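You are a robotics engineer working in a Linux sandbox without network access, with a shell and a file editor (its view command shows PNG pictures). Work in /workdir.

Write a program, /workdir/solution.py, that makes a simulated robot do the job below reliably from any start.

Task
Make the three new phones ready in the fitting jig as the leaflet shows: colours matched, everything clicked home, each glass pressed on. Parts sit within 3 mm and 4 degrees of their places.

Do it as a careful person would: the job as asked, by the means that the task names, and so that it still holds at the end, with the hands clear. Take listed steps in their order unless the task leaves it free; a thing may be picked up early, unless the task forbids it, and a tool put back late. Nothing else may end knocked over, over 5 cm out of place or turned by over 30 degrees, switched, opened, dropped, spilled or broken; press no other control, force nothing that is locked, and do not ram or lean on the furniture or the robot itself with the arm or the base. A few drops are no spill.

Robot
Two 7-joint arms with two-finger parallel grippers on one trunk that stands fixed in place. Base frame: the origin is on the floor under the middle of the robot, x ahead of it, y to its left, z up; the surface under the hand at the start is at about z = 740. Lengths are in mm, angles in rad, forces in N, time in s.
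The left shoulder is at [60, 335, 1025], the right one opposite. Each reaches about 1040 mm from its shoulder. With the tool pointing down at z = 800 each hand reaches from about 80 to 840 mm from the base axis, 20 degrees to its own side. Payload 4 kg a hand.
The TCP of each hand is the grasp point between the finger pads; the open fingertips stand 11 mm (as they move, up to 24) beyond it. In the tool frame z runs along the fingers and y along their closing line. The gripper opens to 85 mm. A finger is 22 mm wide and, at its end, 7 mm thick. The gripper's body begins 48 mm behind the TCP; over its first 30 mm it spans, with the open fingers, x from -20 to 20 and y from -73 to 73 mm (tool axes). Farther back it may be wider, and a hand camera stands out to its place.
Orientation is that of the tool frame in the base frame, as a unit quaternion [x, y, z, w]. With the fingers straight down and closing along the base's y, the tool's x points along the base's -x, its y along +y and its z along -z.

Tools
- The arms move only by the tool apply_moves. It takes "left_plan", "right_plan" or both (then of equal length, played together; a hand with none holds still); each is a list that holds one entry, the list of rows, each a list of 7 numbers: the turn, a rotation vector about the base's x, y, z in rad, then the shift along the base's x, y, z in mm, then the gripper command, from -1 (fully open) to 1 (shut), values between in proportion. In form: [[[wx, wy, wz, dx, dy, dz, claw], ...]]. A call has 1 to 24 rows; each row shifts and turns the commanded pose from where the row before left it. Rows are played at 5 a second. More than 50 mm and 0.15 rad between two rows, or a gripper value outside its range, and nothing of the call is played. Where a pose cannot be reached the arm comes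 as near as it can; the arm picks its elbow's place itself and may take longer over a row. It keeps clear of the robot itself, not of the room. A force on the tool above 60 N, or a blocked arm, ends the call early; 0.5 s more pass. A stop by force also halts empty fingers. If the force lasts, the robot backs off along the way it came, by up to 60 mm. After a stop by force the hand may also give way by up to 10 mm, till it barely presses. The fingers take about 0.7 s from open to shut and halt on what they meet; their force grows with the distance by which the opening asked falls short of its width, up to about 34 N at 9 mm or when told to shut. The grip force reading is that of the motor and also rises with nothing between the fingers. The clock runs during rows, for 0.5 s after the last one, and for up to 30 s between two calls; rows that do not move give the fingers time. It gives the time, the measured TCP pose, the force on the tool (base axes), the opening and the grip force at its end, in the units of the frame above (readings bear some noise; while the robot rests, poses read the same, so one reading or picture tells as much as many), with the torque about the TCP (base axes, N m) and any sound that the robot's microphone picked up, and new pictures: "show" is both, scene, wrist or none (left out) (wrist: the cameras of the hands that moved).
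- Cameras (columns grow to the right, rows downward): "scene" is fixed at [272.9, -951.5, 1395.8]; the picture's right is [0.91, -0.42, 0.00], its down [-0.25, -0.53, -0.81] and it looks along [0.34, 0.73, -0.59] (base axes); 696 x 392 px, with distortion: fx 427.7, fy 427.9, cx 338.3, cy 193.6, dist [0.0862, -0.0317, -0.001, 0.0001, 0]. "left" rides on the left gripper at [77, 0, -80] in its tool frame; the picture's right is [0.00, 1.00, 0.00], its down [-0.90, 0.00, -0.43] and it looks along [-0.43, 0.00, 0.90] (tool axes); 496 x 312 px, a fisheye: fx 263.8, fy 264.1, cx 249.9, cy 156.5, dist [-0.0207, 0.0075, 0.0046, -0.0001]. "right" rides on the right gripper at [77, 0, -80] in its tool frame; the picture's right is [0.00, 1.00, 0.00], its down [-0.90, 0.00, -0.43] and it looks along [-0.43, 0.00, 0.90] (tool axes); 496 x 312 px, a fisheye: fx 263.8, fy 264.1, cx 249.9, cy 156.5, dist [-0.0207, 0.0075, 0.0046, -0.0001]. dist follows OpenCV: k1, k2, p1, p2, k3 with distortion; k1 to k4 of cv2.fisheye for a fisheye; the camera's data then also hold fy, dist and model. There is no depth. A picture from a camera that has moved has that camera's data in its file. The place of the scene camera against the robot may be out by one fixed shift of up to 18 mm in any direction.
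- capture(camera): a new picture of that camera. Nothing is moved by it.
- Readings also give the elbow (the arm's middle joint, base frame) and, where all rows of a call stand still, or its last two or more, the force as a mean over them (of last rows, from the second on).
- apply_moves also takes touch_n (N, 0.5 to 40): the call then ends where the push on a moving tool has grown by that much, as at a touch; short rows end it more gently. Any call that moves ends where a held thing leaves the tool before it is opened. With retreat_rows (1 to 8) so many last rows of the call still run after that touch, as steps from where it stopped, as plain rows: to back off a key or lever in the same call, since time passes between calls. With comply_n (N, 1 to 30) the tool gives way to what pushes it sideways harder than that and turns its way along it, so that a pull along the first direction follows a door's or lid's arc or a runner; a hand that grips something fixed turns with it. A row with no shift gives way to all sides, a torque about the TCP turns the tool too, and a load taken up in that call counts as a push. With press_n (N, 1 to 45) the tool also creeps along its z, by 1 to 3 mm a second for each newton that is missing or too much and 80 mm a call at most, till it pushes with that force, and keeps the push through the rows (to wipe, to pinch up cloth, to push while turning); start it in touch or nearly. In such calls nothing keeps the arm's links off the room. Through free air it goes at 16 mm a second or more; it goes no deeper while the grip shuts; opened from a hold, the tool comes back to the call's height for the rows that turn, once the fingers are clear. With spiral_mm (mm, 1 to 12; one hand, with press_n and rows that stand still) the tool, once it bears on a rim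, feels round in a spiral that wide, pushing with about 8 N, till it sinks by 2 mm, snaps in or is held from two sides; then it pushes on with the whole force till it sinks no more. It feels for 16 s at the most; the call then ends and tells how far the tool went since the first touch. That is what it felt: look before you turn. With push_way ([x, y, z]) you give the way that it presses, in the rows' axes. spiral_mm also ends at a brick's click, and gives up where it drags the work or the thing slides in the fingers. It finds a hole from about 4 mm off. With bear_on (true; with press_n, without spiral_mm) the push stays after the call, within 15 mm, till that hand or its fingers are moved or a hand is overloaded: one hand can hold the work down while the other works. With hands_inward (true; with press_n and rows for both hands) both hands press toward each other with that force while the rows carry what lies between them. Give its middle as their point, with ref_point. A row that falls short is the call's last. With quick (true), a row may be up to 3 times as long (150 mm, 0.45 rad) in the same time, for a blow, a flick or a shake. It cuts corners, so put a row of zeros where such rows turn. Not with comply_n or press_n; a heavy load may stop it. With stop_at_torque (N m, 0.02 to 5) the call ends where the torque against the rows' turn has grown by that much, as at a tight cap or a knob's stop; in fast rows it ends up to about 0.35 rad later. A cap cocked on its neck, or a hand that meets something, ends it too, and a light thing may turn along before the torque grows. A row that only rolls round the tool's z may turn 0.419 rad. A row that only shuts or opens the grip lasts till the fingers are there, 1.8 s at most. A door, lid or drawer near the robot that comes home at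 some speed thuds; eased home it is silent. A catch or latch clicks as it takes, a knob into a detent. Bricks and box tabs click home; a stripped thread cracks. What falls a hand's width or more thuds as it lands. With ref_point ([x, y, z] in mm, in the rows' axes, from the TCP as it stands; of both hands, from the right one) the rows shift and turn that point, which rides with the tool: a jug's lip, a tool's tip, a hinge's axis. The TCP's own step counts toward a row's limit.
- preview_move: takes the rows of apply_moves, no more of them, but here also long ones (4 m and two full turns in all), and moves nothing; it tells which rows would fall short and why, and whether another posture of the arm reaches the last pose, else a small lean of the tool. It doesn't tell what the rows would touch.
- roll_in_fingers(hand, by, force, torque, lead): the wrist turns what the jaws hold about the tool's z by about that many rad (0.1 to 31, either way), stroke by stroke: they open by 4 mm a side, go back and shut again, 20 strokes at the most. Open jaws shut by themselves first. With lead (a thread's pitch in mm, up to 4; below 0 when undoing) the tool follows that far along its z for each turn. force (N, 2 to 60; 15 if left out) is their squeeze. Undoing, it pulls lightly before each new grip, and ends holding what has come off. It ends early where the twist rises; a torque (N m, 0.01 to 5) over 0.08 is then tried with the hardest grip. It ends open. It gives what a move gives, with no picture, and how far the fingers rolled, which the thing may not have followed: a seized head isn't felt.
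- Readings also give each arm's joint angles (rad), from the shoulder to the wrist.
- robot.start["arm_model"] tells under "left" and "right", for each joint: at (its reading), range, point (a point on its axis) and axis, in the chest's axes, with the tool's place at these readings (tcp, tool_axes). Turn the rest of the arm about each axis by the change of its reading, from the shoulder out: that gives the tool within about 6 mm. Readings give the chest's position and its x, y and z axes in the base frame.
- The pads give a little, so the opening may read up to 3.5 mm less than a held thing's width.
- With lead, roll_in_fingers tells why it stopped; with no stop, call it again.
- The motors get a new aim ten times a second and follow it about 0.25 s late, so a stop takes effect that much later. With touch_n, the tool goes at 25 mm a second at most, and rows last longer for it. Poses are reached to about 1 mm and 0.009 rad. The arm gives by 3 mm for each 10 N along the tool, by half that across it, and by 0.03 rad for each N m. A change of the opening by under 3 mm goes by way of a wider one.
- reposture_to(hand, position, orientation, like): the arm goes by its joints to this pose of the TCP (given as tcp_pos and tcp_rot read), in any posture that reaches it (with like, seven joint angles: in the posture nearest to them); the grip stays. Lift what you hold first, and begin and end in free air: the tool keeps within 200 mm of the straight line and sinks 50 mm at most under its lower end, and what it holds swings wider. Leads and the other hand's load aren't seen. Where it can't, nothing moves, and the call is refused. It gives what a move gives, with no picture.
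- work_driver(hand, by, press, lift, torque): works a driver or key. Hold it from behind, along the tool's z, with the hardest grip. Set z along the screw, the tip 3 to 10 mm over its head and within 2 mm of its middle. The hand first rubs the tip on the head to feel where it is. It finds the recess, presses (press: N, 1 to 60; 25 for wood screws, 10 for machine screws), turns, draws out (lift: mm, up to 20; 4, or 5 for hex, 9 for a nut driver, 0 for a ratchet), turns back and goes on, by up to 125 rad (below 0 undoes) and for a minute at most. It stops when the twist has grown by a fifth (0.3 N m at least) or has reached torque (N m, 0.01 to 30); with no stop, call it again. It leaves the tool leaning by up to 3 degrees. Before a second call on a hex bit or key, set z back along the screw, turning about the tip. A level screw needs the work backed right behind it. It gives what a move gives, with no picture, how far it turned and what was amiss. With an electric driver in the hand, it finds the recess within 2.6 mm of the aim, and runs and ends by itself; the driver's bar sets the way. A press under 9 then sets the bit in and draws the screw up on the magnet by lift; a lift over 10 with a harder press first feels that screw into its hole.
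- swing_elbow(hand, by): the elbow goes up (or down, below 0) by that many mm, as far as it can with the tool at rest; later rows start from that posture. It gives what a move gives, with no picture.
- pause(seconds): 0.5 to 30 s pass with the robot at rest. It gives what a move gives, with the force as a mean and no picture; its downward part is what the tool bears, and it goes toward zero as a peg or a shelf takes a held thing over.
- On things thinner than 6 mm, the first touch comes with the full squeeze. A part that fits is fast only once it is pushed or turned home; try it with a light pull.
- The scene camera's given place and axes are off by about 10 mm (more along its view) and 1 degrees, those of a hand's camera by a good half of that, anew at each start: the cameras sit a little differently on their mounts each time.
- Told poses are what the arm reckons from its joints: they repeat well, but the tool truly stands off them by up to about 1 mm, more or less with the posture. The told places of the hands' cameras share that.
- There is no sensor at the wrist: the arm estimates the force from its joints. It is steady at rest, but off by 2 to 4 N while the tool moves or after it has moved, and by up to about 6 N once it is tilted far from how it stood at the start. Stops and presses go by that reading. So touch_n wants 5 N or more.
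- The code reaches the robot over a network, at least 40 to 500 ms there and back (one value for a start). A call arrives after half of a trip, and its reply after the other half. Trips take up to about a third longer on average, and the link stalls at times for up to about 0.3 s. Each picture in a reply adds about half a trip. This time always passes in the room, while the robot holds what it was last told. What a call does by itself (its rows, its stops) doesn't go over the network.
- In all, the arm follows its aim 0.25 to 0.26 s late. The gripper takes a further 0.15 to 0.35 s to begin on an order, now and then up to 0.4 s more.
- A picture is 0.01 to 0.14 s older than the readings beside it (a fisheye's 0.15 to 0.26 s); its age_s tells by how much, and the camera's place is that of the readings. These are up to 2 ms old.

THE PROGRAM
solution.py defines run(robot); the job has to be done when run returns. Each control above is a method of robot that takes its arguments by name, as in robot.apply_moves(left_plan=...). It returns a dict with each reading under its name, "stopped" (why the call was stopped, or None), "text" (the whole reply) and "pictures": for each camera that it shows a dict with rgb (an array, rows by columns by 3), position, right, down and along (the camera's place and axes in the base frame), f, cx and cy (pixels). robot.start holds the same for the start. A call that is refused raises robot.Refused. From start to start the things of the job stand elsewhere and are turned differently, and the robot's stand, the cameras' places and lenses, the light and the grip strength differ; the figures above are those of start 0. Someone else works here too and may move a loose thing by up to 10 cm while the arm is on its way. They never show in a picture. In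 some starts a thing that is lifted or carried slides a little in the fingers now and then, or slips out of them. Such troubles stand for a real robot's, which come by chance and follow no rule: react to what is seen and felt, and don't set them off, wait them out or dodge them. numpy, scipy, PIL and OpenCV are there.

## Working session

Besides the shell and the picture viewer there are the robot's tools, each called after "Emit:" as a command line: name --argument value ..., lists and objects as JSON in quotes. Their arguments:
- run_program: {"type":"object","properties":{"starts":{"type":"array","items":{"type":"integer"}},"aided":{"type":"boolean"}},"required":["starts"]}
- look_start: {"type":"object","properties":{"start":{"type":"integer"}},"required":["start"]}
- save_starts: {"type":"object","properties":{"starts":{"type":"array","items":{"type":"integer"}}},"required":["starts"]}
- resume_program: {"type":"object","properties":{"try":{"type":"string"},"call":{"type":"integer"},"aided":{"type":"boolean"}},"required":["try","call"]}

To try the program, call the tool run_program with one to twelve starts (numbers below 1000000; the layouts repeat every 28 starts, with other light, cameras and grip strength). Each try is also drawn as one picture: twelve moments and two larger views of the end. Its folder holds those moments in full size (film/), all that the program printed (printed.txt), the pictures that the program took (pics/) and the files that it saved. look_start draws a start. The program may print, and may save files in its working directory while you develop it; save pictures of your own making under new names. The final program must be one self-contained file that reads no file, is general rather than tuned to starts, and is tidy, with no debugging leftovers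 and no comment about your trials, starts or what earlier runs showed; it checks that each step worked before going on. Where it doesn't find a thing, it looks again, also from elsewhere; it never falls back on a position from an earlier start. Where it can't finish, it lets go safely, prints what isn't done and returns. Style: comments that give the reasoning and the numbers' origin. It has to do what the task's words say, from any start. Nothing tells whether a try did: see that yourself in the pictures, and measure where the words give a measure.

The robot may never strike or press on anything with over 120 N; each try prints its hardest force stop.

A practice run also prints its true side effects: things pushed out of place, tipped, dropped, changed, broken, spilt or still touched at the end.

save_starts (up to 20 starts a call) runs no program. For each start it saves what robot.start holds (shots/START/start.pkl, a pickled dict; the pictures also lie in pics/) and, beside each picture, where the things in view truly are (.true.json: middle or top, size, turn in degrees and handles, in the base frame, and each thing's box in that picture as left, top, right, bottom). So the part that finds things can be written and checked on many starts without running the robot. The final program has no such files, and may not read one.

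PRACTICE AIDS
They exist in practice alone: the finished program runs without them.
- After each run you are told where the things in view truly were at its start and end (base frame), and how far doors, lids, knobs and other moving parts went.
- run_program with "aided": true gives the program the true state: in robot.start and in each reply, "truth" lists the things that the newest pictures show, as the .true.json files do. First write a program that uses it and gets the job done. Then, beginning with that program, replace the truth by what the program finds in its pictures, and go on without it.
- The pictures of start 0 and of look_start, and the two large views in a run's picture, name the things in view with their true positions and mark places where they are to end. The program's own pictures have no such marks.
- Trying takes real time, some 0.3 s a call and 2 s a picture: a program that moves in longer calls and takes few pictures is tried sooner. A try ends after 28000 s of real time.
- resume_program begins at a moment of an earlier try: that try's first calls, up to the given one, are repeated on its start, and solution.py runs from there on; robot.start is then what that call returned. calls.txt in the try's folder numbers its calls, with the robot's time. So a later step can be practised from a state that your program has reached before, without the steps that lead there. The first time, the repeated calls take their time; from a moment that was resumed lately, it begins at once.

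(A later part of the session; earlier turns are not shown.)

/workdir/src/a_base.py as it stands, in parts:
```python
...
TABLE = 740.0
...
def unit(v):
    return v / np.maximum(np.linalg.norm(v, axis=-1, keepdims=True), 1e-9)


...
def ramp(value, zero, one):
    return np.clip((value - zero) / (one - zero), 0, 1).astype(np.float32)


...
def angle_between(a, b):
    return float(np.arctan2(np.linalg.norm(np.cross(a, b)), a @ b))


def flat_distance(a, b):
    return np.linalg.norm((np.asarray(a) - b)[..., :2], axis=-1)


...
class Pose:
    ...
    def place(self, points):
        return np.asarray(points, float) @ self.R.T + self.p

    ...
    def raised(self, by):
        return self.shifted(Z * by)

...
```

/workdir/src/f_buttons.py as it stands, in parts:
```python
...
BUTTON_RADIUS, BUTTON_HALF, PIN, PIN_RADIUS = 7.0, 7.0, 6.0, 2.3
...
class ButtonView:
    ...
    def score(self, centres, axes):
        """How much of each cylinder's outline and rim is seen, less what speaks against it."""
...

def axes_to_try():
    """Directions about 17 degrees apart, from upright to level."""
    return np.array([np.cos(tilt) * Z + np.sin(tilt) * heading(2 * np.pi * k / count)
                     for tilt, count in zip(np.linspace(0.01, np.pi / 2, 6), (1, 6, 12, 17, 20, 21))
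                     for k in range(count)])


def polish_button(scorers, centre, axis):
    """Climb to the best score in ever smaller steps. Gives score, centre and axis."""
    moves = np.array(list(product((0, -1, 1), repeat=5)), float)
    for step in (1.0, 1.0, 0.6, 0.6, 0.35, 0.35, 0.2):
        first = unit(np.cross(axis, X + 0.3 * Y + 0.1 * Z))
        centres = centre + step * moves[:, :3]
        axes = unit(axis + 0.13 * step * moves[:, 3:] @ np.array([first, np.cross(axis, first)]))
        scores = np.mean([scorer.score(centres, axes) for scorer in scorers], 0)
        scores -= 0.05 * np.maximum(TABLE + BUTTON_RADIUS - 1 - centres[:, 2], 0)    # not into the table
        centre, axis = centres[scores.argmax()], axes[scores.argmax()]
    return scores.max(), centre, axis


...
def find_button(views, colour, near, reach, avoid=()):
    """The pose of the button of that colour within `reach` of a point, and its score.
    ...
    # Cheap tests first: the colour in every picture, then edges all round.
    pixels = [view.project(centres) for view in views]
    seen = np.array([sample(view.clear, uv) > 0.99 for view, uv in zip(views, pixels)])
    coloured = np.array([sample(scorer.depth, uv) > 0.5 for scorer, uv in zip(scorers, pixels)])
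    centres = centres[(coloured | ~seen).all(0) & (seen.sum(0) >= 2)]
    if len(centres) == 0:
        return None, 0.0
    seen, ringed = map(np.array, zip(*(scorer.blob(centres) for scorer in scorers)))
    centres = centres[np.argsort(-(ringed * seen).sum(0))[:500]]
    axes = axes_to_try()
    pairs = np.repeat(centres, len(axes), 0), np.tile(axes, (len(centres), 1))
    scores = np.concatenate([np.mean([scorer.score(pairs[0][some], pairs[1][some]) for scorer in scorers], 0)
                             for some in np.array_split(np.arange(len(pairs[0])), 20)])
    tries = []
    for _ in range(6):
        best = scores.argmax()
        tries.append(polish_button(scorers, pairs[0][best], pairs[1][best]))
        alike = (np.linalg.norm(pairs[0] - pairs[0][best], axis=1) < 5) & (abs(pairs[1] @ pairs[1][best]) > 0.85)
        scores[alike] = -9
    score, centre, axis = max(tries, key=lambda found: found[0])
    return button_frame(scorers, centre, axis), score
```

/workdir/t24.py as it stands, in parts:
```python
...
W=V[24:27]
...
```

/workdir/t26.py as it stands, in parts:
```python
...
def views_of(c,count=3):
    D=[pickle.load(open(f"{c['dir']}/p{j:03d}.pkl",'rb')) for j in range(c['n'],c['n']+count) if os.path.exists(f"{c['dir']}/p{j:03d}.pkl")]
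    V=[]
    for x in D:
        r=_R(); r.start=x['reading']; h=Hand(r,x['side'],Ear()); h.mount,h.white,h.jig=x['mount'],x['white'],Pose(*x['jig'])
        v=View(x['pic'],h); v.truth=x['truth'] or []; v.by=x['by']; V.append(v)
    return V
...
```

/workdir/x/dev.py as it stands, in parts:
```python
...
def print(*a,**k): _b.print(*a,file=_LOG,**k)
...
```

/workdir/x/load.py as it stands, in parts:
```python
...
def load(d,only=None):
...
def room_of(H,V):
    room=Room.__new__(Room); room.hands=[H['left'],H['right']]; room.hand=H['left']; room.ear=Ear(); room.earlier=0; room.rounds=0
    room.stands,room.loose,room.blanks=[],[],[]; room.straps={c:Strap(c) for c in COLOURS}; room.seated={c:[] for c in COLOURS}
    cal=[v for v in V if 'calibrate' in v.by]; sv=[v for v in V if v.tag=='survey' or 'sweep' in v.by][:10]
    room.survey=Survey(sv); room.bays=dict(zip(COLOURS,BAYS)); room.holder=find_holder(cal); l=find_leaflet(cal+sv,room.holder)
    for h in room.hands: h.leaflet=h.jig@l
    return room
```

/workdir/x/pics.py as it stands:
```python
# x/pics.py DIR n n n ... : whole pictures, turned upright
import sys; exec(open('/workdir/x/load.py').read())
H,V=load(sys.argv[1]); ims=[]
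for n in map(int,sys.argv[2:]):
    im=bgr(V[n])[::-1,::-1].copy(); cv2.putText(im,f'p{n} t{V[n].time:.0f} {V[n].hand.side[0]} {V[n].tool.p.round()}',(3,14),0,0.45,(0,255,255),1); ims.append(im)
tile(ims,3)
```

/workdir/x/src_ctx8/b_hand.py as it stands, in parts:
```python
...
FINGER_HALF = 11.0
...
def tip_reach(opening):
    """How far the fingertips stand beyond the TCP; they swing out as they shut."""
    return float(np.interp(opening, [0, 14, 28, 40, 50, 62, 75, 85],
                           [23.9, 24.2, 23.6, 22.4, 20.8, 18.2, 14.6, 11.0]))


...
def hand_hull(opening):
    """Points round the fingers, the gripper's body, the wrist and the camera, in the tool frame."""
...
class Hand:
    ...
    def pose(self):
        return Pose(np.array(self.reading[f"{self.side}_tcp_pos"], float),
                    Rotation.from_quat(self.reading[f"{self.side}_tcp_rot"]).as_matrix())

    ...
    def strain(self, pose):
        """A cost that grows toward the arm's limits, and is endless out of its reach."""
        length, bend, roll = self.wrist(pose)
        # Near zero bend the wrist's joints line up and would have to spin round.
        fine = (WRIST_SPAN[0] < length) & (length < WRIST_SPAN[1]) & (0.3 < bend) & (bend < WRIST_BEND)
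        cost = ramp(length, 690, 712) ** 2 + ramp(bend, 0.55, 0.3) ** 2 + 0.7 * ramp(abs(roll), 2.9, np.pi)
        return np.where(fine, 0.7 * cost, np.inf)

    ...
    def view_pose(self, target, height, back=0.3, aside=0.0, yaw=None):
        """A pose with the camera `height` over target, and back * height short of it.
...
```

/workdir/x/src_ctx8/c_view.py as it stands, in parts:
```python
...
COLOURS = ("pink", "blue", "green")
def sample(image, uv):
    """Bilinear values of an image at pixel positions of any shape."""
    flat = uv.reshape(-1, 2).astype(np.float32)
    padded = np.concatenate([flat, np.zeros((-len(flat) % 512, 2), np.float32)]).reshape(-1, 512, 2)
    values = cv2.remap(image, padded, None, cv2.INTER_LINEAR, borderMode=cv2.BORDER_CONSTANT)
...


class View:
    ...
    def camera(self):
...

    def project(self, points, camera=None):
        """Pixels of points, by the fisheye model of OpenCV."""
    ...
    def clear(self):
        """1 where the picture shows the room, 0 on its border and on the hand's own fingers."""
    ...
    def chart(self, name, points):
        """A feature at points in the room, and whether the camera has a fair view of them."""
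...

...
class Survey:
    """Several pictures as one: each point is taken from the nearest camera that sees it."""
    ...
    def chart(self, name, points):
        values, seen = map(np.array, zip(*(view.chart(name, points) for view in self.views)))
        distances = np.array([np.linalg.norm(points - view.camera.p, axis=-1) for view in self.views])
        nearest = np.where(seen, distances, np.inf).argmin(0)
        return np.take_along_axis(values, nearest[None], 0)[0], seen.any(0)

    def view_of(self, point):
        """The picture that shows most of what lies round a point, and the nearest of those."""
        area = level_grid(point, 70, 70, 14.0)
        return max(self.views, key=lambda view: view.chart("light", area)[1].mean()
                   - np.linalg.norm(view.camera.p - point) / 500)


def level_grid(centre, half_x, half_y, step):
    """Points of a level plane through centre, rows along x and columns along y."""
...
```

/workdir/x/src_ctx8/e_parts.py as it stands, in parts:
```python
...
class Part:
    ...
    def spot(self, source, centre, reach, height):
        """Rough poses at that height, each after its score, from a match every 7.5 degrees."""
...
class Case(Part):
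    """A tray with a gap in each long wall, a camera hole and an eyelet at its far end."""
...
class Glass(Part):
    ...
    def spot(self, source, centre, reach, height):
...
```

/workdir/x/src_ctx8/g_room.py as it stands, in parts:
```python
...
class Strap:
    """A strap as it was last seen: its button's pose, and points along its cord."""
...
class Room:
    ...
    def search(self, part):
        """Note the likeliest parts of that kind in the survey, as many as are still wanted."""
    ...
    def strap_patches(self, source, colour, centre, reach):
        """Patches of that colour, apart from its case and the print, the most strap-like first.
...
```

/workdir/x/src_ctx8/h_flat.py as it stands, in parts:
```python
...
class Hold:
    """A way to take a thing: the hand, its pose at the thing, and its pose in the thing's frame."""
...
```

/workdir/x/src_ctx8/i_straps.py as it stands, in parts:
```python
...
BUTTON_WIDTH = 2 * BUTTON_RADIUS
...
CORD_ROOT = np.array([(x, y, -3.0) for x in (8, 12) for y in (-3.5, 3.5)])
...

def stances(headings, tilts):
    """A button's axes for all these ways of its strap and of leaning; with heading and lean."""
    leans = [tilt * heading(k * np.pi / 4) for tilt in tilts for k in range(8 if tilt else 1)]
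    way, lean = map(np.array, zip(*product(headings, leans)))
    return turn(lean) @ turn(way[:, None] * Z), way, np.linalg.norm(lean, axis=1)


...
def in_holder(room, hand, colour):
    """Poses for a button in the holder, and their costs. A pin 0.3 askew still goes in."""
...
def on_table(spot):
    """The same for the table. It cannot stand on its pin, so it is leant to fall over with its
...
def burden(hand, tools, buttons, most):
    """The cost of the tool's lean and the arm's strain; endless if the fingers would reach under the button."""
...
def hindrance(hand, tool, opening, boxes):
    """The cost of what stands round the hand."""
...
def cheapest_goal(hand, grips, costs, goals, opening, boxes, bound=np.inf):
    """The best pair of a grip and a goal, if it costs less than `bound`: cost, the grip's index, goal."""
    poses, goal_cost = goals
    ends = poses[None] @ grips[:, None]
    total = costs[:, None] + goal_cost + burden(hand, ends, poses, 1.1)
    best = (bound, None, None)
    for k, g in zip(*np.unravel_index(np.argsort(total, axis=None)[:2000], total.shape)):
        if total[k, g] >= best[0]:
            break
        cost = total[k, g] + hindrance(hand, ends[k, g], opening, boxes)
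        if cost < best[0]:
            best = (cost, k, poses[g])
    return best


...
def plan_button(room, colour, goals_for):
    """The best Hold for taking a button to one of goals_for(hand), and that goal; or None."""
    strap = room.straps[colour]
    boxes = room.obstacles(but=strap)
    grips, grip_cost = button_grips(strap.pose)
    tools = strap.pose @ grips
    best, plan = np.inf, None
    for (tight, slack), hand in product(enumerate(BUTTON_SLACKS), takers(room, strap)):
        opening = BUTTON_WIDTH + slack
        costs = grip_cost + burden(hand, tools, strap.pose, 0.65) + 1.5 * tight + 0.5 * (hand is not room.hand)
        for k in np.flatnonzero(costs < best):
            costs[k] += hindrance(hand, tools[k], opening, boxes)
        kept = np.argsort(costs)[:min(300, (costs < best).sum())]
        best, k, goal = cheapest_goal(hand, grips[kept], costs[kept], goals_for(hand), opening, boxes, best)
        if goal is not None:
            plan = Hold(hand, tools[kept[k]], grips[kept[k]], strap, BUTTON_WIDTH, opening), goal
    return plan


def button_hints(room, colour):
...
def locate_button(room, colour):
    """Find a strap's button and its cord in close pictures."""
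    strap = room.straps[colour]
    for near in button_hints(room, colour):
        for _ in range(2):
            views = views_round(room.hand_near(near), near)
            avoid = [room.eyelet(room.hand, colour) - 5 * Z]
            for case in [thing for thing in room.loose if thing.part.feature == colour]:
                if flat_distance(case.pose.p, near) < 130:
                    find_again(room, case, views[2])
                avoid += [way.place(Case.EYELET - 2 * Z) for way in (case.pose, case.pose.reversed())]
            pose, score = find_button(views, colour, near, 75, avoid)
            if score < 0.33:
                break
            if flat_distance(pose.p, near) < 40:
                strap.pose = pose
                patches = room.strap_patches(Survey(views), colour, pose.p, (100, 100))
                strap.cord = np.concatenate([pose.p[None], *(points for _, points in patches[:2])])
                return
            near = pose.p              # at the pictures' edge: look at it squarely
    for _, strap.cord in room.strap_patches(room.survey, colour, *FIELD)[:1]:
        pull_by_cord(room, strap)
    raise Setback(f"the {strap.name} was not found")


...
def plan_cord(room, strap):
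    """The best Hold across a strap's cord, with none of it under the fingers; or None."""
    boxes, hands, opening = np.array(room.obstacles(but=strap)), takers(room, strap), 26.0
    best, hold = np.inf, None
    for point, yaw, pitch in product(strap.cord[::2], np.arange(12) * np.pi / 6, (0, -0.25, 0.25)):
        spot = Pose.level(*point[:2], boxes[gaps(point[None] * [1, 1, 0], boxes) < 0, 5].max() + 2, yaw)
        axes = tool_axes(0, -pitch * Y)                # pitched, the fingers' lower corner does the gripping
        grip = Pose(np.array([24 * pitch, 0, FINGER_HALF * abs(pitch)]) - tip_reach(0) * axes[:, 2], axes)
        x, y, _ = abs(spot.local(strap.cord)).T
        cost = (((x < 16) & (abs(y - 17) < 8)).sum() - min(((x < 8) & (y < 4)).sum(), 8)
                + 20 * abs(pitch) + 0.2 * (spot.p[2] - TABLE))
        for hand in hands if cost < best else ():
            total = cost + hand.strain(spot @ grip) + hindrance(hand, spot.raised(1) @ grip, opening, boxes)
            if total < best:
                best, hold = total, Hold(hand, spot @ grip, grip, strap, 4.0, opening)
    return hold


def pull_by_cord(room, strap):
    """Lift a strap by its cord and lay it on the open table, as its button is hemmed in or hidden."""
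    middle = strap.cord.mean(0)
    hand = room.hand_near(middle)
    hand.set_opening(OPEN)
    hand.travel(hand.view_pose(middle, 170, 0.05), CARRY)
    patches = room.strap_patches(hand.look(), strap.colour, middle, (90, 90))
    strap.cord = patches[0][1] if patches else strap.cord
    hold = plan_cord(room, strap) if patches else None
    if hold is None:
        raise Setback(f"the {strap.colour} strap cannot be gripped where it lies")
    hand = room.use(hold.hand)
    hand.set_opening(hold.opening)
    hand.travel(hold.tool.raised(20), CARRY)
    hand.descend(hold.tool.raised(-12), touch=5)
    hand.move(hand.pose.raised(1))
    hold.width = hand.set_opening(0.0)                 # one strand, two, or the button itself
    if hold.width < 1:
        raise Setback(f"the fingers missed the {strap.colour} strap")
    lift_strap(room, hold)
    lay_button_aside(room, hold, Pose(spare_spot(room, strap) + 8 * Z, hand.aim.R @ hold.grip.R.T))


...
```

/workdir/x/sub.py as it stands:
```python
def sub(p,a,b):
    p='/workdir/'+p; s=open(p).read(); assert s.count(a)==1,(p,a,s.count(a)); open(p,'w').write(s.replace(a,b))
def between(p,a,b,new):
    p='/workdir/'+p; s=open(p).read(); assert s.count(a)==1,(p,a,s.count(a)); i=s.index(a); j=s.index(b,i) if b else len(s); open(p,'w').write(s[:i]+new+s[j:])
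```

View /workdir/v/m.png

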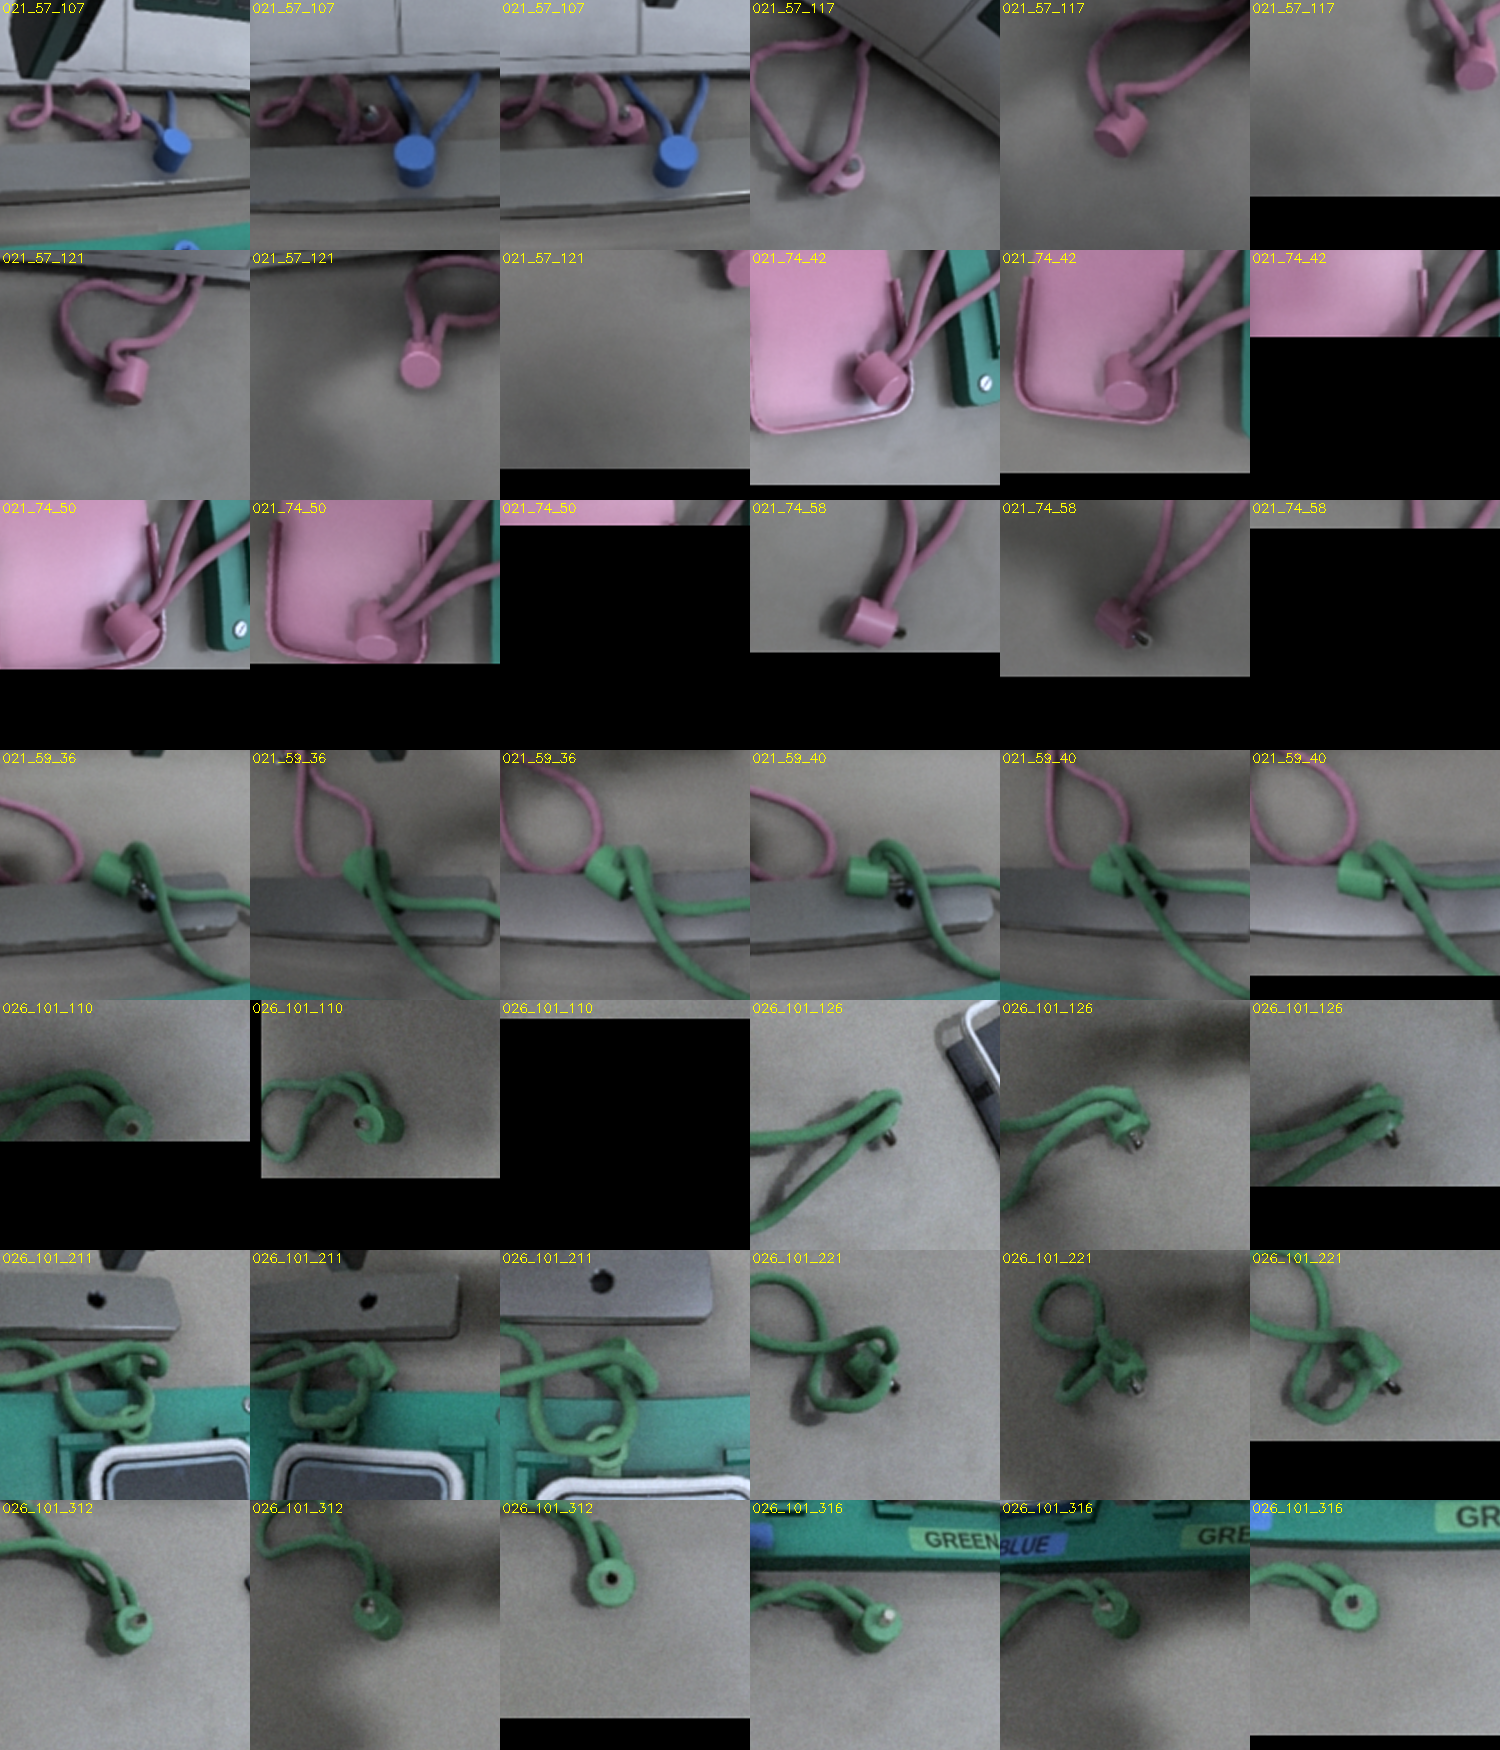

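```bash
cd /workdir; cat > /tmp/e3.py <<'EOF'
exec(open('/workdir/x/sub.py').read())
F='src/f_buttons.py'
sub(F,'''def axes_to_try():''','''def joint_score(scorers, centres, axes):
    """The mean score over the pictures; one that doesn't show the place counts for a third."""
    seen = sum(sample(scorer.view.clear, scorer.view.project(centres)) for scorer in scorers)
    return sum(scorer.score(centres, axes) for scorer in scorers) / (seen + (len(scorers) - seen) / 3)


def axes_to_try():''')
sub(F,'''        scores = np.mean([scorer.score(centres, axes) for scorer in scorers], 0)
''','''        scores = joint_score(scorers, centres, axes)
''')
sub(F,'''    scores = np.concatenate([np.mean([scorer.score(pairs[0][some], pairs[1][some]) for scorer in scorers], 0)
''','''    scores = np.concatenate([joint_score(scorers, pairs[0][some], pairs[1][some])
''')
sub(F,'''np.argsort(-(ringed * seen).sum(0))[:500]''','''np.argsort(-(ringed * seen).sum(0) / (seen.sum(0) + 1.5))[:500]''')
EOF
python3 /tmp/e3.py; cat > t28.py <<'EOF'
# cord under the fingers vs outcome
import sys; exec(open('t26.py').read().split("if __name__")[0])
ims=[]
for f in sorted(glob.glob('x/btn/*.pkl')):
    c=pickle.load(open(f,'rb'))
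    m=re.search(r'tilt (\d+)$',c['line'])
    if not m or int(m[1])<30 or c['dir'][5:8]<'021': continue
    V=views_of(c,4)
    if len(V)<4 or 'take_button' not in V[3].by: continue
    m=re.search(r'near \[.*?\] \[(.*?)\]',c['line']); p=np.array([float(x) for x in m[1].split()])
    grid=level_grid([*p[:2],750],40,40,1.5); val,seen=Survey(V[:3]).chart(c['colour'],grid)
    pts=grid[(val>0.5)&seen]
    tool=V[3].tool.raised(-18); op=V[3].opening
    # footprint of the fingertips seen from above
    tip=tool.place(tip_reach(op)*Z); yv=unit(tool.R[:,1]*[1,1,0]); xv=np.cross(yv,Z)
    x,y=(pts-tip)@xv,(pts-tip)@yv
    low=tool.place(hand_hull(op))[:,2].min()
    under=((abs(x)<11)&(abs(y)>op/2-0.5)&(abs(y)<op/2+7)).sum()*2.25
    sweep=((abs(x)<11)&(abs(y)>9.5)&(abs(y)<op/2-0.5)).sum()*2.25
    res=' '.join(a[:50] for a in c['after'] if a.startswith(('Setback','took','plan')))
    print(f[6:-4],c['line'].split()[-1],'op %.0f low %.1f under %3.0f sweep %3.0f'%(op,low,under,sweep),res)
EOF
python3 t28.py
```

```text
021_57_150 90 op 28 low 741.1 under  45 sweep  20 plan right pick 18 put 59 goal [744.1 -64.1 757.9] Setback: the fingers missed the blue strap's butto
021_57_185 90 op 28 low 741.6 under  34 sweep  18 plan left pick 17 put 57 goal [ 747.2 -149.6  758. Setback: the green strap's button has moved.
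021_57_192 90 op 28 low 741.2 under  36 sweep  16 plan left pick 16 put 57 goal [ 747.2 -149.6  758. took w14.1
021_57_24 53 op 28 low 745.5 under  18 sweep  14 plan right pick 9 put 59 goal [745.6 -65.6 757.9]  took w13.7
021_59_151 90 op 28 low 740.1 under   0 sweep   0 plan left pick 19 put 58 goal [644.4  -5.7 767.6]  took w13.7
021_59_32 90 op 28 low 741.3 under  34 sweep  22 plan right pick 19 put 57 goal [693.9   4.4 758.6] took w14.1
021_59_36 90 op 28 low 756.6 under   2 sweep  32 plan right pick 23 put 22 goal [693.9   1.1 757. ] Setback: the fingers missed the green strap's butt
021_59_40 90 op 28 low 750.0 under  14 sweep  52 plan right pick 14 put 57 goal [693.9   4.4 758.6] took w13.7
021_59_44 90 op 28 low 742.3 under  38 sweep  27 plan right pick 10 put 2 goal [420.   0. 747.] y39 took w13.7
021_59_48 90 op 28 low 740.7 under   0 sweep   0 plan right pick 18 put 57 goal [693.9   4.4 758.6] took w13.7
021_59_52 46 op 28 low 757.0 under   0 sweep   4 plan right pick 10 put 8 goal [420.    0.  749.8]  took w13.7
021_59_56 90 op 20 low 740.8 under  56 sweep   0 plan left pick 14 put 8 goal [360. 180. 747.] y90. Setback: the fingers met something over the pink s
021_59_60 90 op 28 low 741.0 under  65 sweep  34 plan left pick 14 put 8 goal [360. 180. 747.] y90. Setback: the fingers missed the pink strap's butto
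021_59_68 90 op 28 low 741.3 under   0 sweep   4 plan right pick 9 put 57 goal [694.1 174.4 758.6]  took w13.7
021_59_75 90 op 28 low 741.1 under   0 sweep   7 plan left pick 13 put 57 goal [696.1  83.3 758.6]  took w14.1
021_60_28 51 op 28 low 743.6 under  68 sweep  32 plan right pick 31 put 22 goal [ 744.  -100.2  757 took w14.0
021_60_35 52 op 28 low 742.2 under  58 sweep   2 plan left pick 23 put 46 goal [743.1 -16.7 757.9]  took w14.0
021_60_39 90 op 28 low 746.8 under  34 sweep  32 plan left pick 15 put 6 goal [440. -20. 747.] y-90 took w13.5
021_60_43 90 op 28 low 742.0 under  20 sweep  36 plan left pick 17 put 57 goal [744.2 -18.9 758.6]  took w13.5
021_61_35 90 op 21 low 743.0 under   7 sweep   2 plan right pick 7 put 10 goal [ 440. -120.  747.]  took w14.0
021_61_39 90 op 28 low 743.4 under   2 sweep   2 plan right pick 2 put 7 goal [ 440. -120.  747.] y took w14.4
021_61_43 90 op 28 low 740.4 under  43 sweep  18 plan left pick 19 put 57 goal [ 743.7 -103.7  758. took w13.7
021_61_47 52 op 28 low 749.3 under  56 sweep  56 plan right pick 24 put 29 goal [744.  -99.9 757. ] took w14.0
021_62_114 51 op 28 low 740.7 under  32 sweep  18 plan left pick 11 put 49 goal [645.2  -2.8 766.4]  took w13.7
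021_62_31 90 op 28 low 744.1 under  29 sweep  29 plan right pick 2 put 2 goal [420.  60. 747.] y90. took w13.7
021_62_35 90 op 28 low 740.5 under   4 sweep  11 plan left pick 15 put 57 goal [696.3  67.9 758.6]  took w14.1
021_62_39 90 op 28 low 752.4 under  20 sweep  16 plan right pick 17 put 57 goal [695.5  72.9 758.6] took w13.7
021_64_110 90 op 28 low 741.9 under  27 sweep   4 plan left pick 19 put 57 goal [694.3 -17.1 758.6]  took w14.1
021_64_31 53 op 28 low 741.5 under  32 sweep  14 plan right pick 36 put 10 goal [692.6 -13.9 757.9] took w14.1
021_66_38 52 op 28 low 748.0 under  11 sweep  11 plan right pick 3 put 46 goal [ 741.5 -199.2  757. took w14.0
021_72_24 51 op 28 low 741.7 under   0 sweep   0 plan left pick 14 put 36 goal [ 745.6 -115.   757. took w13.5 Setback: the left hand fell short of its goal (sto
021_72_28 107 op 28 low 740.5 under  65 sweep  88 plan left pick 17 put 8 goal [ 440. -200.  747.] y took w12.5
021_72_32 52 op 28 low 747.5 under  36 sweep  40 plan right pick 3 put 38 goal [ 741.8 -114.5  757. took w14.0
021_72_50 90 op 28 low 741.1 under  38 sweep  18 plan right pick 15 put 57 goal [ 745.3 -202.9  758 took w13.2
021_73_171 90 op 28 low 743.6 under   0 sweep   0 plan right pick 3 put 0 goal [420. -80. 747.] y39. took w13.7 Setback: the blue strap's button had to be set upr
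021_73_178 90 op 28 low 744.7 under   0 sweep   0 plan right pick 3 put 3 goal [420. -80. 747.] y-90 took w13.7 Setback: the blue strap's button had to be set upr
021_73_185 90 op 28 low 743.2 under   0 sweep   0 plan right pick 3 put 0 goal [420. -80. 747.] y-90 took w13.7 Setback: the blue strap's button had to be set upr
021_73_192 90 op 28 low 742.7 under   0 sweep   0 plan right pick 3 put 1 goal [420. -80. 747.] y39. took w13.7 Setback: the blue strap's button had to be set upr
021_73_199 90 op 28 low 742.8 under   0 sweep   0 plan right pick 3 put 1 goal [420. -80. 747.] y-90 took w13.7 Setback: the blue strap's button had to be set upr
021_73_206 90 op 28 low 743.3 under   0 sweep   0 plan right pick 3 put 1 goal [420. -80. 747.] y-90 took w13.7 Setback: the blue strap's button had to be set upr
021_73_31 52 op 28 low 744.4 under  36 sweep   4 plan left pick 28 put 14 goal [691.3 -65.  758.6]  took w14.1
021_73_35 90 op 28 low 749.9 under   0 sweep   0 plan right pick 20 put 57 goal [694.7 -60.7 758.6] took w13.7
021_73_39 90 op 28 low 751.5 under  32 sweep  34 plan left pick 16 put 59 goal [695.7 -66.1 757.9]  took w14.1
021_73_43 90 op 28 low 754.7 under   0 sweep   9 plan right pick 4 put 7 goal [420. -60. 747.] y90. took w13.7
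021_73_47 90 op 28 low 741.2 under  22 sweep  22 plan left pick 19 put 57 goal [694.6 -68.2 758.6]  took w13.7
021_73_51 91 op 28 low 752.7 under   0 sweep  25 plan right pick 1 put 0 goal [420. -60. 747.] y39. took w13.7
021_73_55 51 op 21 low 740.0 under   0 sweep   2 plan left pick 34 put 36 goal [ 696.1 -150.   757. Setback: the fingers met something over the green 
021_73_63 90 op 28 low 741.2 under  22 sweep  20 plan right pick 13 put 57 goal [ 695.  -145.7  758 took w13.7
021_74_24 90 op 28 low 744.5 under   4 sweep   4 plan left pick 10 put 9 goal [440. -40. 747.] y90. took w13.6
021_74_28 90 op 28 low 741.9 under   7 sweep  11 plan left pick 4 put 2 goal [440. -40. 747.] y90.0 Setback: the fingers met something over the blue s
021_74_32 90 op 28 low 741.5 under  36 sweep  22 plan right pick 17 put 57 goal [744.6 -33.  758.6] took w13.6
021_74_42 90 op 28 low 744.1 under 248 sweep  88 plan left pick 33 put 8 goal [743.3  50.7 757.9] y Setback: the fingers missed the pink strap's butto
021_74_46 52 op 28 low 743.5 under 277 sweep 117 plan left pick 21 put 8 goal [743.3  50.7 757.9] y Setback: the fingers missed the pink strap's butto
021_74_50 52 op 28 low 743.5 under 281 sweep 119 plan left pick 31 put 8 goal [743.3  50.7 757.9] y Setback: the fingers missed the pink strap's butto
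021_74_61 90 op 28 low 740.1 under  50 sweep  18 plan right pick 15 put 57 goal [744.2  52.  758.6] took w13.6
021_74_68 90 op 28 low 740.9 under   4 sweep   9 plan left pick 15 put 59 goal [ 747.1 -120.4  757. took w13.6
021_75_31 51 op 28 low 746.8 under 104 sweep  27 plan right pick 26 put 22 goal [744.2  20.2 757. ] took w13.9
026_100_24 51 op 28 low 742.8 under   0 sweep   2 plan left pick 16 put 36 goal [ 744.7 -114.8  757. took w14.0
026_100_42 90 op 28 low 741.5 under   0 sweep   0 plan right pick 10 put 57 goal [ 744.6 -198.5  758 took w14.0
026_101_207 90 op 28 low 741.2 under  58 sweep  50 plan right pick 20 put 59 goal [ 646.6 -153.4  766 took w12.9
026_101_221 90 op 28 low 743.5 under  83 sweep  27 plan right pick 30 put 51 goal [ 694.6 -148.9  757 Setback: the fingers missed the green strap's butt
026_101_228 90 op 28 low 741.0 under  63 sweep  22 plan right pick 25 put 51 goal [ 695.6 -151.5  757 Setback: the fingers met something over the green 
026_101_232 90 op 28 low 741.1 under  43 sweep  25 plan right pick 11 put 58 goal [ 645.1 -150.2  767 Setback: the fingers met something over the green 
026_101_243 90 op 28 low 742.2 under  97 sweep  22 plan right pick 13 put 57 goal [ 694.6 -147.1  758 Setback: the fingers met something over the green 
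026_101_250 90 op 28 low 740.6 under  70 sweep  16 plan right pick 33 put 35 goal [ 694.6 -147.1  758 Setback: the fingers met something over the green 
026_101_254 90 op 28 low 740.5 under 106 sweep  14 plan right pick 12 put 58 goal [ 645.1 -150.2  767 Setback: the fingers met something over the green 
026_101_265 90 op 28 low 740.3 under  97 sweep  16 plan right pick 20 put 49 goal [ 694.6 -147.1  758 Setback: the fingers met something over the green 
026_101_272 90 op 28 low 741.7 under  97 sweep   7 plan left pick 9 put 57 goal [ 645.8 -156.6  767.6 took w12.2 Setback: the left hand fell short of its goal (sto
026_101_31 52 op 29 low 744.3 under  25 sweep   2 plan left pick 27 put 21 goal [696.6 -65.2 757.9]  took w13.9
026_101_316 179 op 29 low 743.6 under  52 sweep  34 plan right pick 8 put 0 goal [ 694.6 -150.4  757.  Setback: the green strap's button has moved.
026_101_334 90 op 29 low 742.3 under  86 sweep  16 plan right pick 10 put 59 goal [ 694.6 -148.9  757 took w13.6
026_101_75 90 op 29 low 743.6 under   0 sweep   4 plan right pick 35 put 36 goal [ 694.6 -148.9  757 took w13.9 Setback: the green strap's button has slipped out.
026_103_31 51 op 28 low 748.6 under  81 sweep  25 plan right pick 32 put 14 goal [744.6  21.2 757. ] took w13.9
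026_103_56 53 op 28 low 748.4 under  54 sweep  27 plan right pick 16 put 29 goal [ 744.7 -147.3  757 took w13.9
026_85_24 53 op 28 low 747.3 under   0 sweep   2 plan right pick 9 put 59 goal [746.  -66.4 757.9]  took w13.7
026_94_38 52 op 28 low 744.1 under  92 sweep  36 plan right pick 31 put 15 goal [ 744.2 -198.1  757 took w14.1
```

```bash
cd /workdir; grep -A12 "^== park green t=2345" runs/026_start101/log.txt | cut -c1-200 | tail -4;  grep -n "t 23[67][0-9]\.\| t 22[23][0-9]\." runs/026_start101/log.txt | cut -c1-200; python3 x/pics.py runs/026_start101 45 56 304 326 329 333
```

```text
      >> r t 2360.4 [538.5 -43.3 840. ] ['stops so far: 1, the hardest at 60 N']
   cord plan left [461.6  -2.9 765.9] y-150.0 t0.0
      >> r t 2364.7 [ 359.4 -520.   999.8] ['stops so far: 1, the hardest at 60 N']
      >> l t 2365.6 [ 359.5  520.1 1000.3] ['stops so far: 1, the hardest at 60 N']
583:      >> r t 2221.1 [ 360.3 -520.3 1000.1] ['stops so far: 1, the hardest at 60 N']
584:      >> l t 2222.5 [ 359.9  519.1 1000.1] ['stops so far: 1, the hardest at 60 N']
585:      >> l t 2227.2 [ 420.3 -143.5  785.8] ['stops so far: 1, the hardest at 60 N']
586:      >> l t 2229.8 [ 421.7 -143.3  778. ] ['stops so far: 1, the hardest at 60 N', 'TOUCH']
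587:      >> l t 2230.9 [ 422.2 -143.3  779.3] ['stops so far: 1, the hardest at 60 N']
588:      >> l t 2232.2 [ 422.  -143.3  778.8] ['stops so far: 1, the hardest at 60 N']
590:      >> l t 2233.4 [ 422.1 -143.3  779. ] ['stops so far: 1, the hardest at 60 N']
591:      >> l t 2234.7 [ 422.2 -143.3  809.1] ['stops so far: 1, the hardest at 60 N']
658:      >> r t 2360.4 [538.5 -43.3 840. ] ['stops so far: 1, the hardest at 60 N']
660:      >> r t 2364.7 [ 359.4 -520.   999.8] ['stops so far: 1, the hardest at 60 N']
661:      >> l t 2365.6 [ 359.5  520.1 1000.3] ['stops so far: 1, the hardest at 60 N']
662:      >> l t 2369.6 [462.3  -3.9 785.2] ['stops so far: 1, the hardest at 60 N']
663:      >> l t 2373.6 [463.4  -4.4 767.9] ['stops so far: 1, the hardest at 60 N', 'TOUCH']
664:      >> l t 2374.6 [464.3  -4.8 767.9] ['stops so far: 1, the hardest at 60 N']
665:      >> l t 2375.9 [464.3  -4.9 768.3] ['stops so far: 1, the hardest at 60 N']
667:      >> l t 2377.5 [464.4  -4.7 768.7] ['stops so far: 1, the hardest at 60 N']
668:      >> l t 2378.8 [464.1  -4.9 798.3] ['stops so far: 1, the hardest at 60 N']
```

View /workdir/v/m.png

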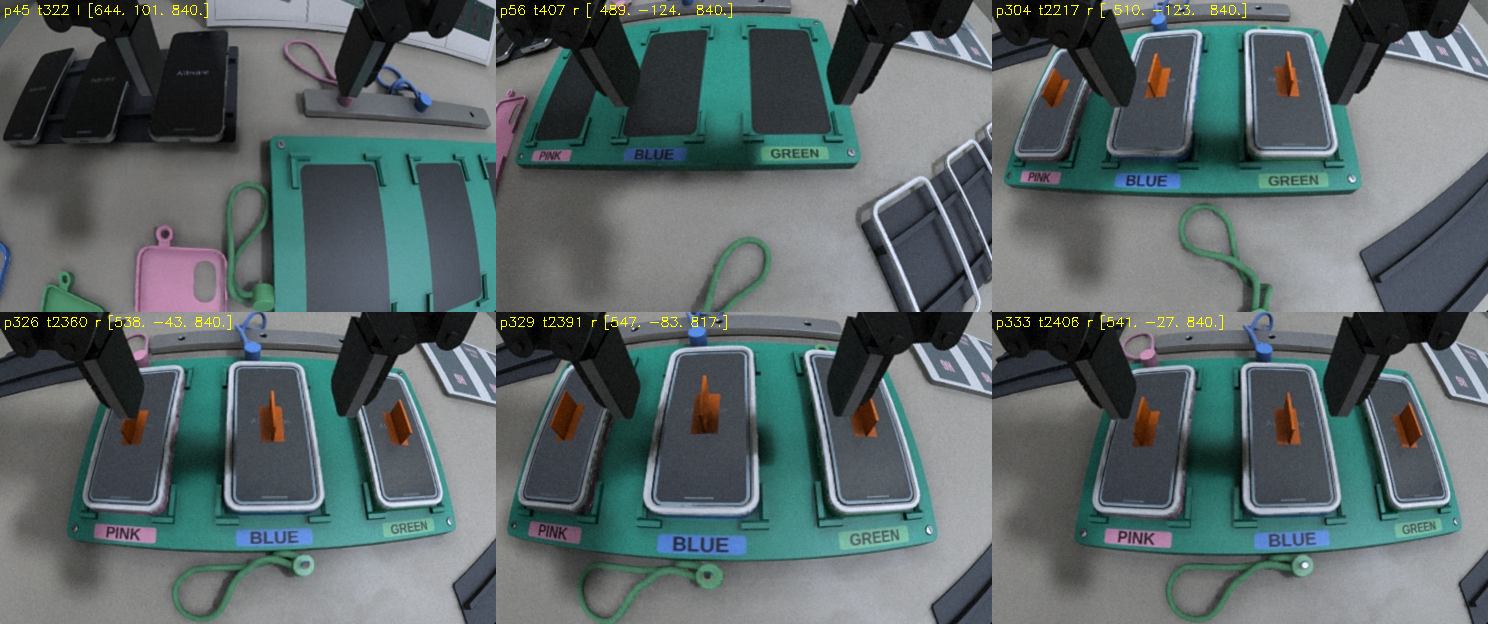

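```bash
cd /workdir; cat > /tmp/e4.py <<'EOF'
exec(open('/workdir/x/sub.py').read())
between('src/c_view.py','''        values, seen = map(np.array, zip(*(view.chart(name, points) for view in self.views)))''','''    def view_of''','''        values, nearest = np.zeros(points.shape[:-1], np.float32), np.full(points.shape[:-1], np.inf)
        for view, rows in product(self.views, np.array_split(np.arange(len(points)), 1 + points.size // 200000)):
            value, seen = view.chart(name, points[rows])
            distance = np.where(seen, np.linalg.norm(points[rows] - view.camera.p, axis=-1), np.inf)
            values[rows] = np.where(distance < nearest[rows], value, values[rows])
            nearest[rows] = np.minimum(distance, nearest[rows])
        return values, nearest < np.inf

''')
S='src/i_straps.py'
sub(S,'''def stances(headings, tilts):''','''def cord_in_way(strap, tools, opening):
    """The cost of the cord that the fingers would come down on, taken to be as high as its root.

    Each of its points stands for 3 mm of it. The fingers push a short stretch aside; a long one stops them.
    """
    distance = flat_distance(strap.cord, strap.pose.p)
    cord = strap.cord[(distance > BUTTON_RADIUS + 2) & (distance < 40)] * [1, 1, 0]
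    cord = cord + max(strap.pose.place(CORD_ROOT[:2])[:, 2].mean(), TABLE + 3) * Z
    x, y, z = ((cord - tools.p[:, None]) @ tools.R).transpose(2, 0, 1)
    count = ((abs(x) < FINGER_HALF) & (abs(abs(y) - opening / 2 - 3) < 4) & (z < tip_reach(opening) + 1)).sum(1)
    return np.where(count > 5, np.inf, 0.3 * count ** 2)


def stances(headings, tilts):''')
sub(S,'np.argsort(total, axis=None)[:2000]','np.argsort(total, axis=None)[:800]')
between(S,'''        opening = BUTTON_WIDTH + slack
        costs = grip_cost''','''    return plan

''','''        opening, goals = BUTTON_WIDTH + slack, goals_for(hand)
        costs = (grip_cost + burden(hand, tools, strap.pose, 0.65) + cord_in_way(strap, tools, opening)
                 + 1.5 * tight + 0.5 * (hand is not room.hand))
        for k in np.flatnonzero(costs < best):
            costs[k] += hindrance(hand, tools[k], opening, boxes)
        for some in np.array_split(np.argsort(costs), 70):    # the cheap grips first, a hundred at a time
            if costs[some[0]] < best:
                best, k, goal = cheapest_goal(hand, grips[some], costs[some], goals, opening, boxes, best)
                if goal is not None:
                    plan = Hold(hand, tools[some[k]], grips[some[k]], strap, BUTTON_WIDTH, opening), goal
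''')
sub(S,'if score < 0.33:','if score < 0.3:')
sub(S,'''    """The best Hold across a strap's cord, with none of it under the fingers; or None."""''','''    """The best Hold across a strap's cord, with none of it under the fingers; or None.

    Held well away from its button, the cord hangs straight and the button comes to lie anew.
    """''')
sub(S,'''                + 20 * abs(pitch) + 0.2 * (spot.p[2] - TABLE))
''','''                + 20 * abs(pitch) + 0.2 * (spot.p[2] - TABLE))
        if strap.pose is not None:
            cost += 10 * ramp(flat_distance(point, strap.pose.p), 35, 10)
''')
sub(S,'''            total = cost + hand.strain(spot @ grip) + hindrance(hand, spot.raised(1) @ grip, opening, boxes)
''','''            total = (cost + hand.strain(spot @ grip) + (hand is not room.hand)
                     + hindrance(hand, spot.raised(1) @ grip, opening, boxes))
''')
sub(S,'hand.view_pose(middle, 170, 0.05)','hand.view_pose(middle, 190, 0.17)')
EOF
python3 /tmp/e4.py; python3 t24.py runs/026_start101; cat > t29.py <<'EOF'
# planner on recorded hard cases
import sys; exec(open('t26.py').read().split("if __name__")[0])
cache_={}
for name in sys.argv[1:]:
    c=pickle.load(open(f'x/btn/{name}.pkl','rb'))
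    if c['dir'] not in cache_:
        cache_.clear(); H,V=load(c['dir']); room=room_of(H,V[:24])
        if c['n']<100:
            for part in [Case(k) for k in COLOURS]: room.search(part)
        cache_[c['dir']]=H,V,room
    H,V,room=cache_[c['dir']]; W=V[c['n']:c['n']+3]; col=c['colour']; room.hand=W[0].hand
    for k in COLOURS: room.straps[k]=Strap(k)
    strap=room.straps[col]; P,s=find_button(W,col,np.array([*c['near'],750]),75); strap.pose=P
    patches=room.strap_patches(Survey(W),col,P.p,(100,100)); strap.cord=np.concatenate([P.p[None],*(p for _,p in patches[:2])])
    lean=lambda p:np.degrees(angle_between(p.R[:,2],-Z)); out=[]
    for how,g in (('hole',lambda h:in_holder(room,h,col)),('table',lambda h:on_table(np.array([420,-140,740.])))):
        t0=time.time(); plan=plan_button(room,col,g)
        if plan:
            h=plan[0]; cc=cord_in_way(strap,h.tool[None],h.opening)[0]
            out.append('%s %s op%d pick %.0f put %.0f gt %.0f cord %.0f low %.1f'%(how,h.hand.side[0],h.opening,lean(h.tool),lean(plan[1]@h.grip),np.degrees(plan[1].tilt),(cc/0.3)**.5,h.tool.place(hand_hull(h.opening))[:,2].min()))
        else: out.append(how+' none')
        out[-1]+=' %.1fs'%(time.time()-t0)
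        if plan: break
    print(name,'%.2f t%.0f'%(s,np.degrees(P.tilt)),' | '.join(out),'  WAS',' '.join(a[:26] for a in c['after'] if a.startswith(('Setback','took','plan','no'))),flush=True)
EOF
python3 t29.py 026_101_{31,42,75,79,114,207,221,228,232,243,250,254,265,272,287,301,334} 026_103_{31,56} 026_100_{24,42} 026_94_38 026_85_24
```

```text
start                now 85 MB, traced now/peak [0, 0], maxrss 86  0.0s
load                 now 281 MB, traced now/peak [12, 171], maxrss 287  0.4s
mount                now 327 MB, traced now/peak [71, 75], maxrss 327  1.3s
labels               now 351 MB, traced now/peak [96, 98], maxrss 350  0.4s
holder               now 369 MB, traced now/peak [104, 133], maxrss 396  0.4s
leaflet              now 433 MB, traced now/peak [154, 171], maxrss 432  0.5s
room                 now 433 MB, traced now/peak [154, 183], maxrss 453  0.6s
pink case            now 440 MB, traced now/peak [166, 192], maxrss 462  2.6s
blue case            now 446 MB, traced now/peak [172, 204], maxrss 475  2.1s
green case           now 452 MB, traced now/peak [178, 210], maxrss 481  2.2s
bumper               now 452 MB, traced now/peak [178, 210], maxrss 481  14.8s
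phone                now 457 MB, traced now/peak [184, 216], maxrss 487  11.9s
glass                now 470 MB, traced now/peak [189, 228], maxrss 509  5.2s
straps               now 471 MB, traced now/peak [189, 240], maxrss 516  1.8s
button pink 0.64     now 527 MB, traced now/peak [202, 251], maxrss 526  1.7s
plan hole            now 527 MB, traced now/peak [202, 215], maxrss 526  0.4s
plan table           now 527 MB, traced now/peak [202, 225], maxrss 526  0.6s
button blue 0.44     now 530 MB, traced now/peak [204, 253], maxrss 530  1.5s
plan hole            now 530 MB, traced now/peak [204, 217], maxrss 530  0.4s
plan table           now 530 MB, traced now/peak [204, 227], maxrss 530  0.2s
button green 0.43    now 492 MB, traced now/peak [206, 255], maxrss 531  1.5s
plan hole            now 492 MB, traced now/peak [206, 219], maxrss 531  0.4s
plan table           now 496 MB, traced now/peak [206, 229], maxrss 531  0.5s
026_101_31 0.50 t55 hole l op28 pick 21 put 29 gt 8 cord 0 low 742.4 0.2s   WAS plan left pick 27 put 21 g took w13.9
026_101_42 0.45 t59 hole none 0.1s | table none 0.1s   WAS no plan no plan Setback: the fingers misse
026_101_75 0.36 t91 hole none 0.1s | table r op28 pick 0 put 6 gt 90 cord 4 low 743.4 0.1s   WAS plan right pick 35 put 36  took w13.9 Setback: the green strap's
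026_101_79 0.44 t176 hole none 0.3s | table none 0.4s   WAS 
026_101_114 0.51 t177 hole none 0.7s | table none 1.1s   WAS no plan no plan
026_101_207 0.38 t88 hole r op28 pick 13 put 57 gt 17 cord 2 low 740.9 0.1s   WAS plan right pick 20 put 59  took w12.9
026_101_221 0.37 t90 hole none 0.1s | table r op28 pick 1 put 1 gt 90 cord 1 low 748.6 0.1s   WAS plan right pick 30 put 51  Setback: the fingers misse
026_101_228 0.41 t85 hole r op28 pick 33 put 35 gt 17 cord 0 low 741.8 0.2s   WAS plan right pick 25 put 51  Setback: the fingers met s
026_101_232 0.43 t86 hole r op28 pick 11 put 57 gt 17 cord 4 low 741.3 0.2s   WAS plan right pick 11 put 58  Setback: the fingers met s
026_101_243 0.45 t88 hole none 0.1s | table r op28 pick 3 put 1 gt 90 cord 2 low 742.5 0.1s   WAS plan right pick 13 put 57  Setback: the fingers met s
026_101_250 0.48 t86 hole none 0.1s | table l op28 pick 4 put 6 gt 90 cord 1 low 742.3 0.1s   WAS plan right pick 33 put 35  Setback: the fingers met s
026_101_254 0.47 t83 hole r op21 pick 8 put 57 gt 17 cord 4 low 741.1 0.1s   WAS plan right pick 12 put 58  Setback: the fingers met s
026_101_265 0.46 t85 hole none 0.1s | table l op28 pick 6 put 2 gt 90 cord 2 low 742.4 0.1s   WAS plan right pick 20 put 49  Setback: the fingers met s
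026_101_272 0.47 t84 hole r op21 pick 10 put 57 gt 17 cord 1 low 741.1 0.2s   WAS plan left pick 9 put 57 go took w12.2 Setback: the left hand fel
026_101_287 0.46 t175 hole none 0.6s | table none 0.8s   WAS no plan
026_101_301 0.54 t177 hole none 0.7s | table none 1.2s   WAS no plan no plan Setback: the fingers misse
026_101_334 0.49 t77 hole none 0.1s | table l op28 pick 6 put 7 gt 90 cord 2 low 741.7 0.1s   WAS plan right pick 10 put 59  took w13.6
026_103_31 0.72 t48 hole r op28 pick 33 put 15 gt 0 cord 0 low 748.2 0.1s   WAS plan right pick 32 put 14  took w13.9
026_103_56 0.64 t55 hole r op28 pick 18 put 29 gt 8 cord 0 low 747.7 0.2s   WAS plan right pick 16 put 29  took w13.9
026_100_24 0.51 t57 hole l op28 pick 17 put 37 gt 8 cord 0 low 742.7 0.2s   WAS plan left pick 16 put 36 g took w14.0
026_100_42 0.49 t85 hole r op28 pick 11 put 57 gt 17 cord 0 low 741.7 0.2s   WAS plan right pick 10 put 57  took w14.0
026_94_38 0.59 t53 hole r op28 pick 32 put 15 gt 8 cord 0 low 744.1 0.3s   WAS plan right pick 31 put 15  took w14.1
026_85_24 0.59 t58 hole r op28 pick 9 put 59 gt 8 cord 1 low 748.6 0.2s   WAS plan right pick 9 put 59 g took w13.7
```

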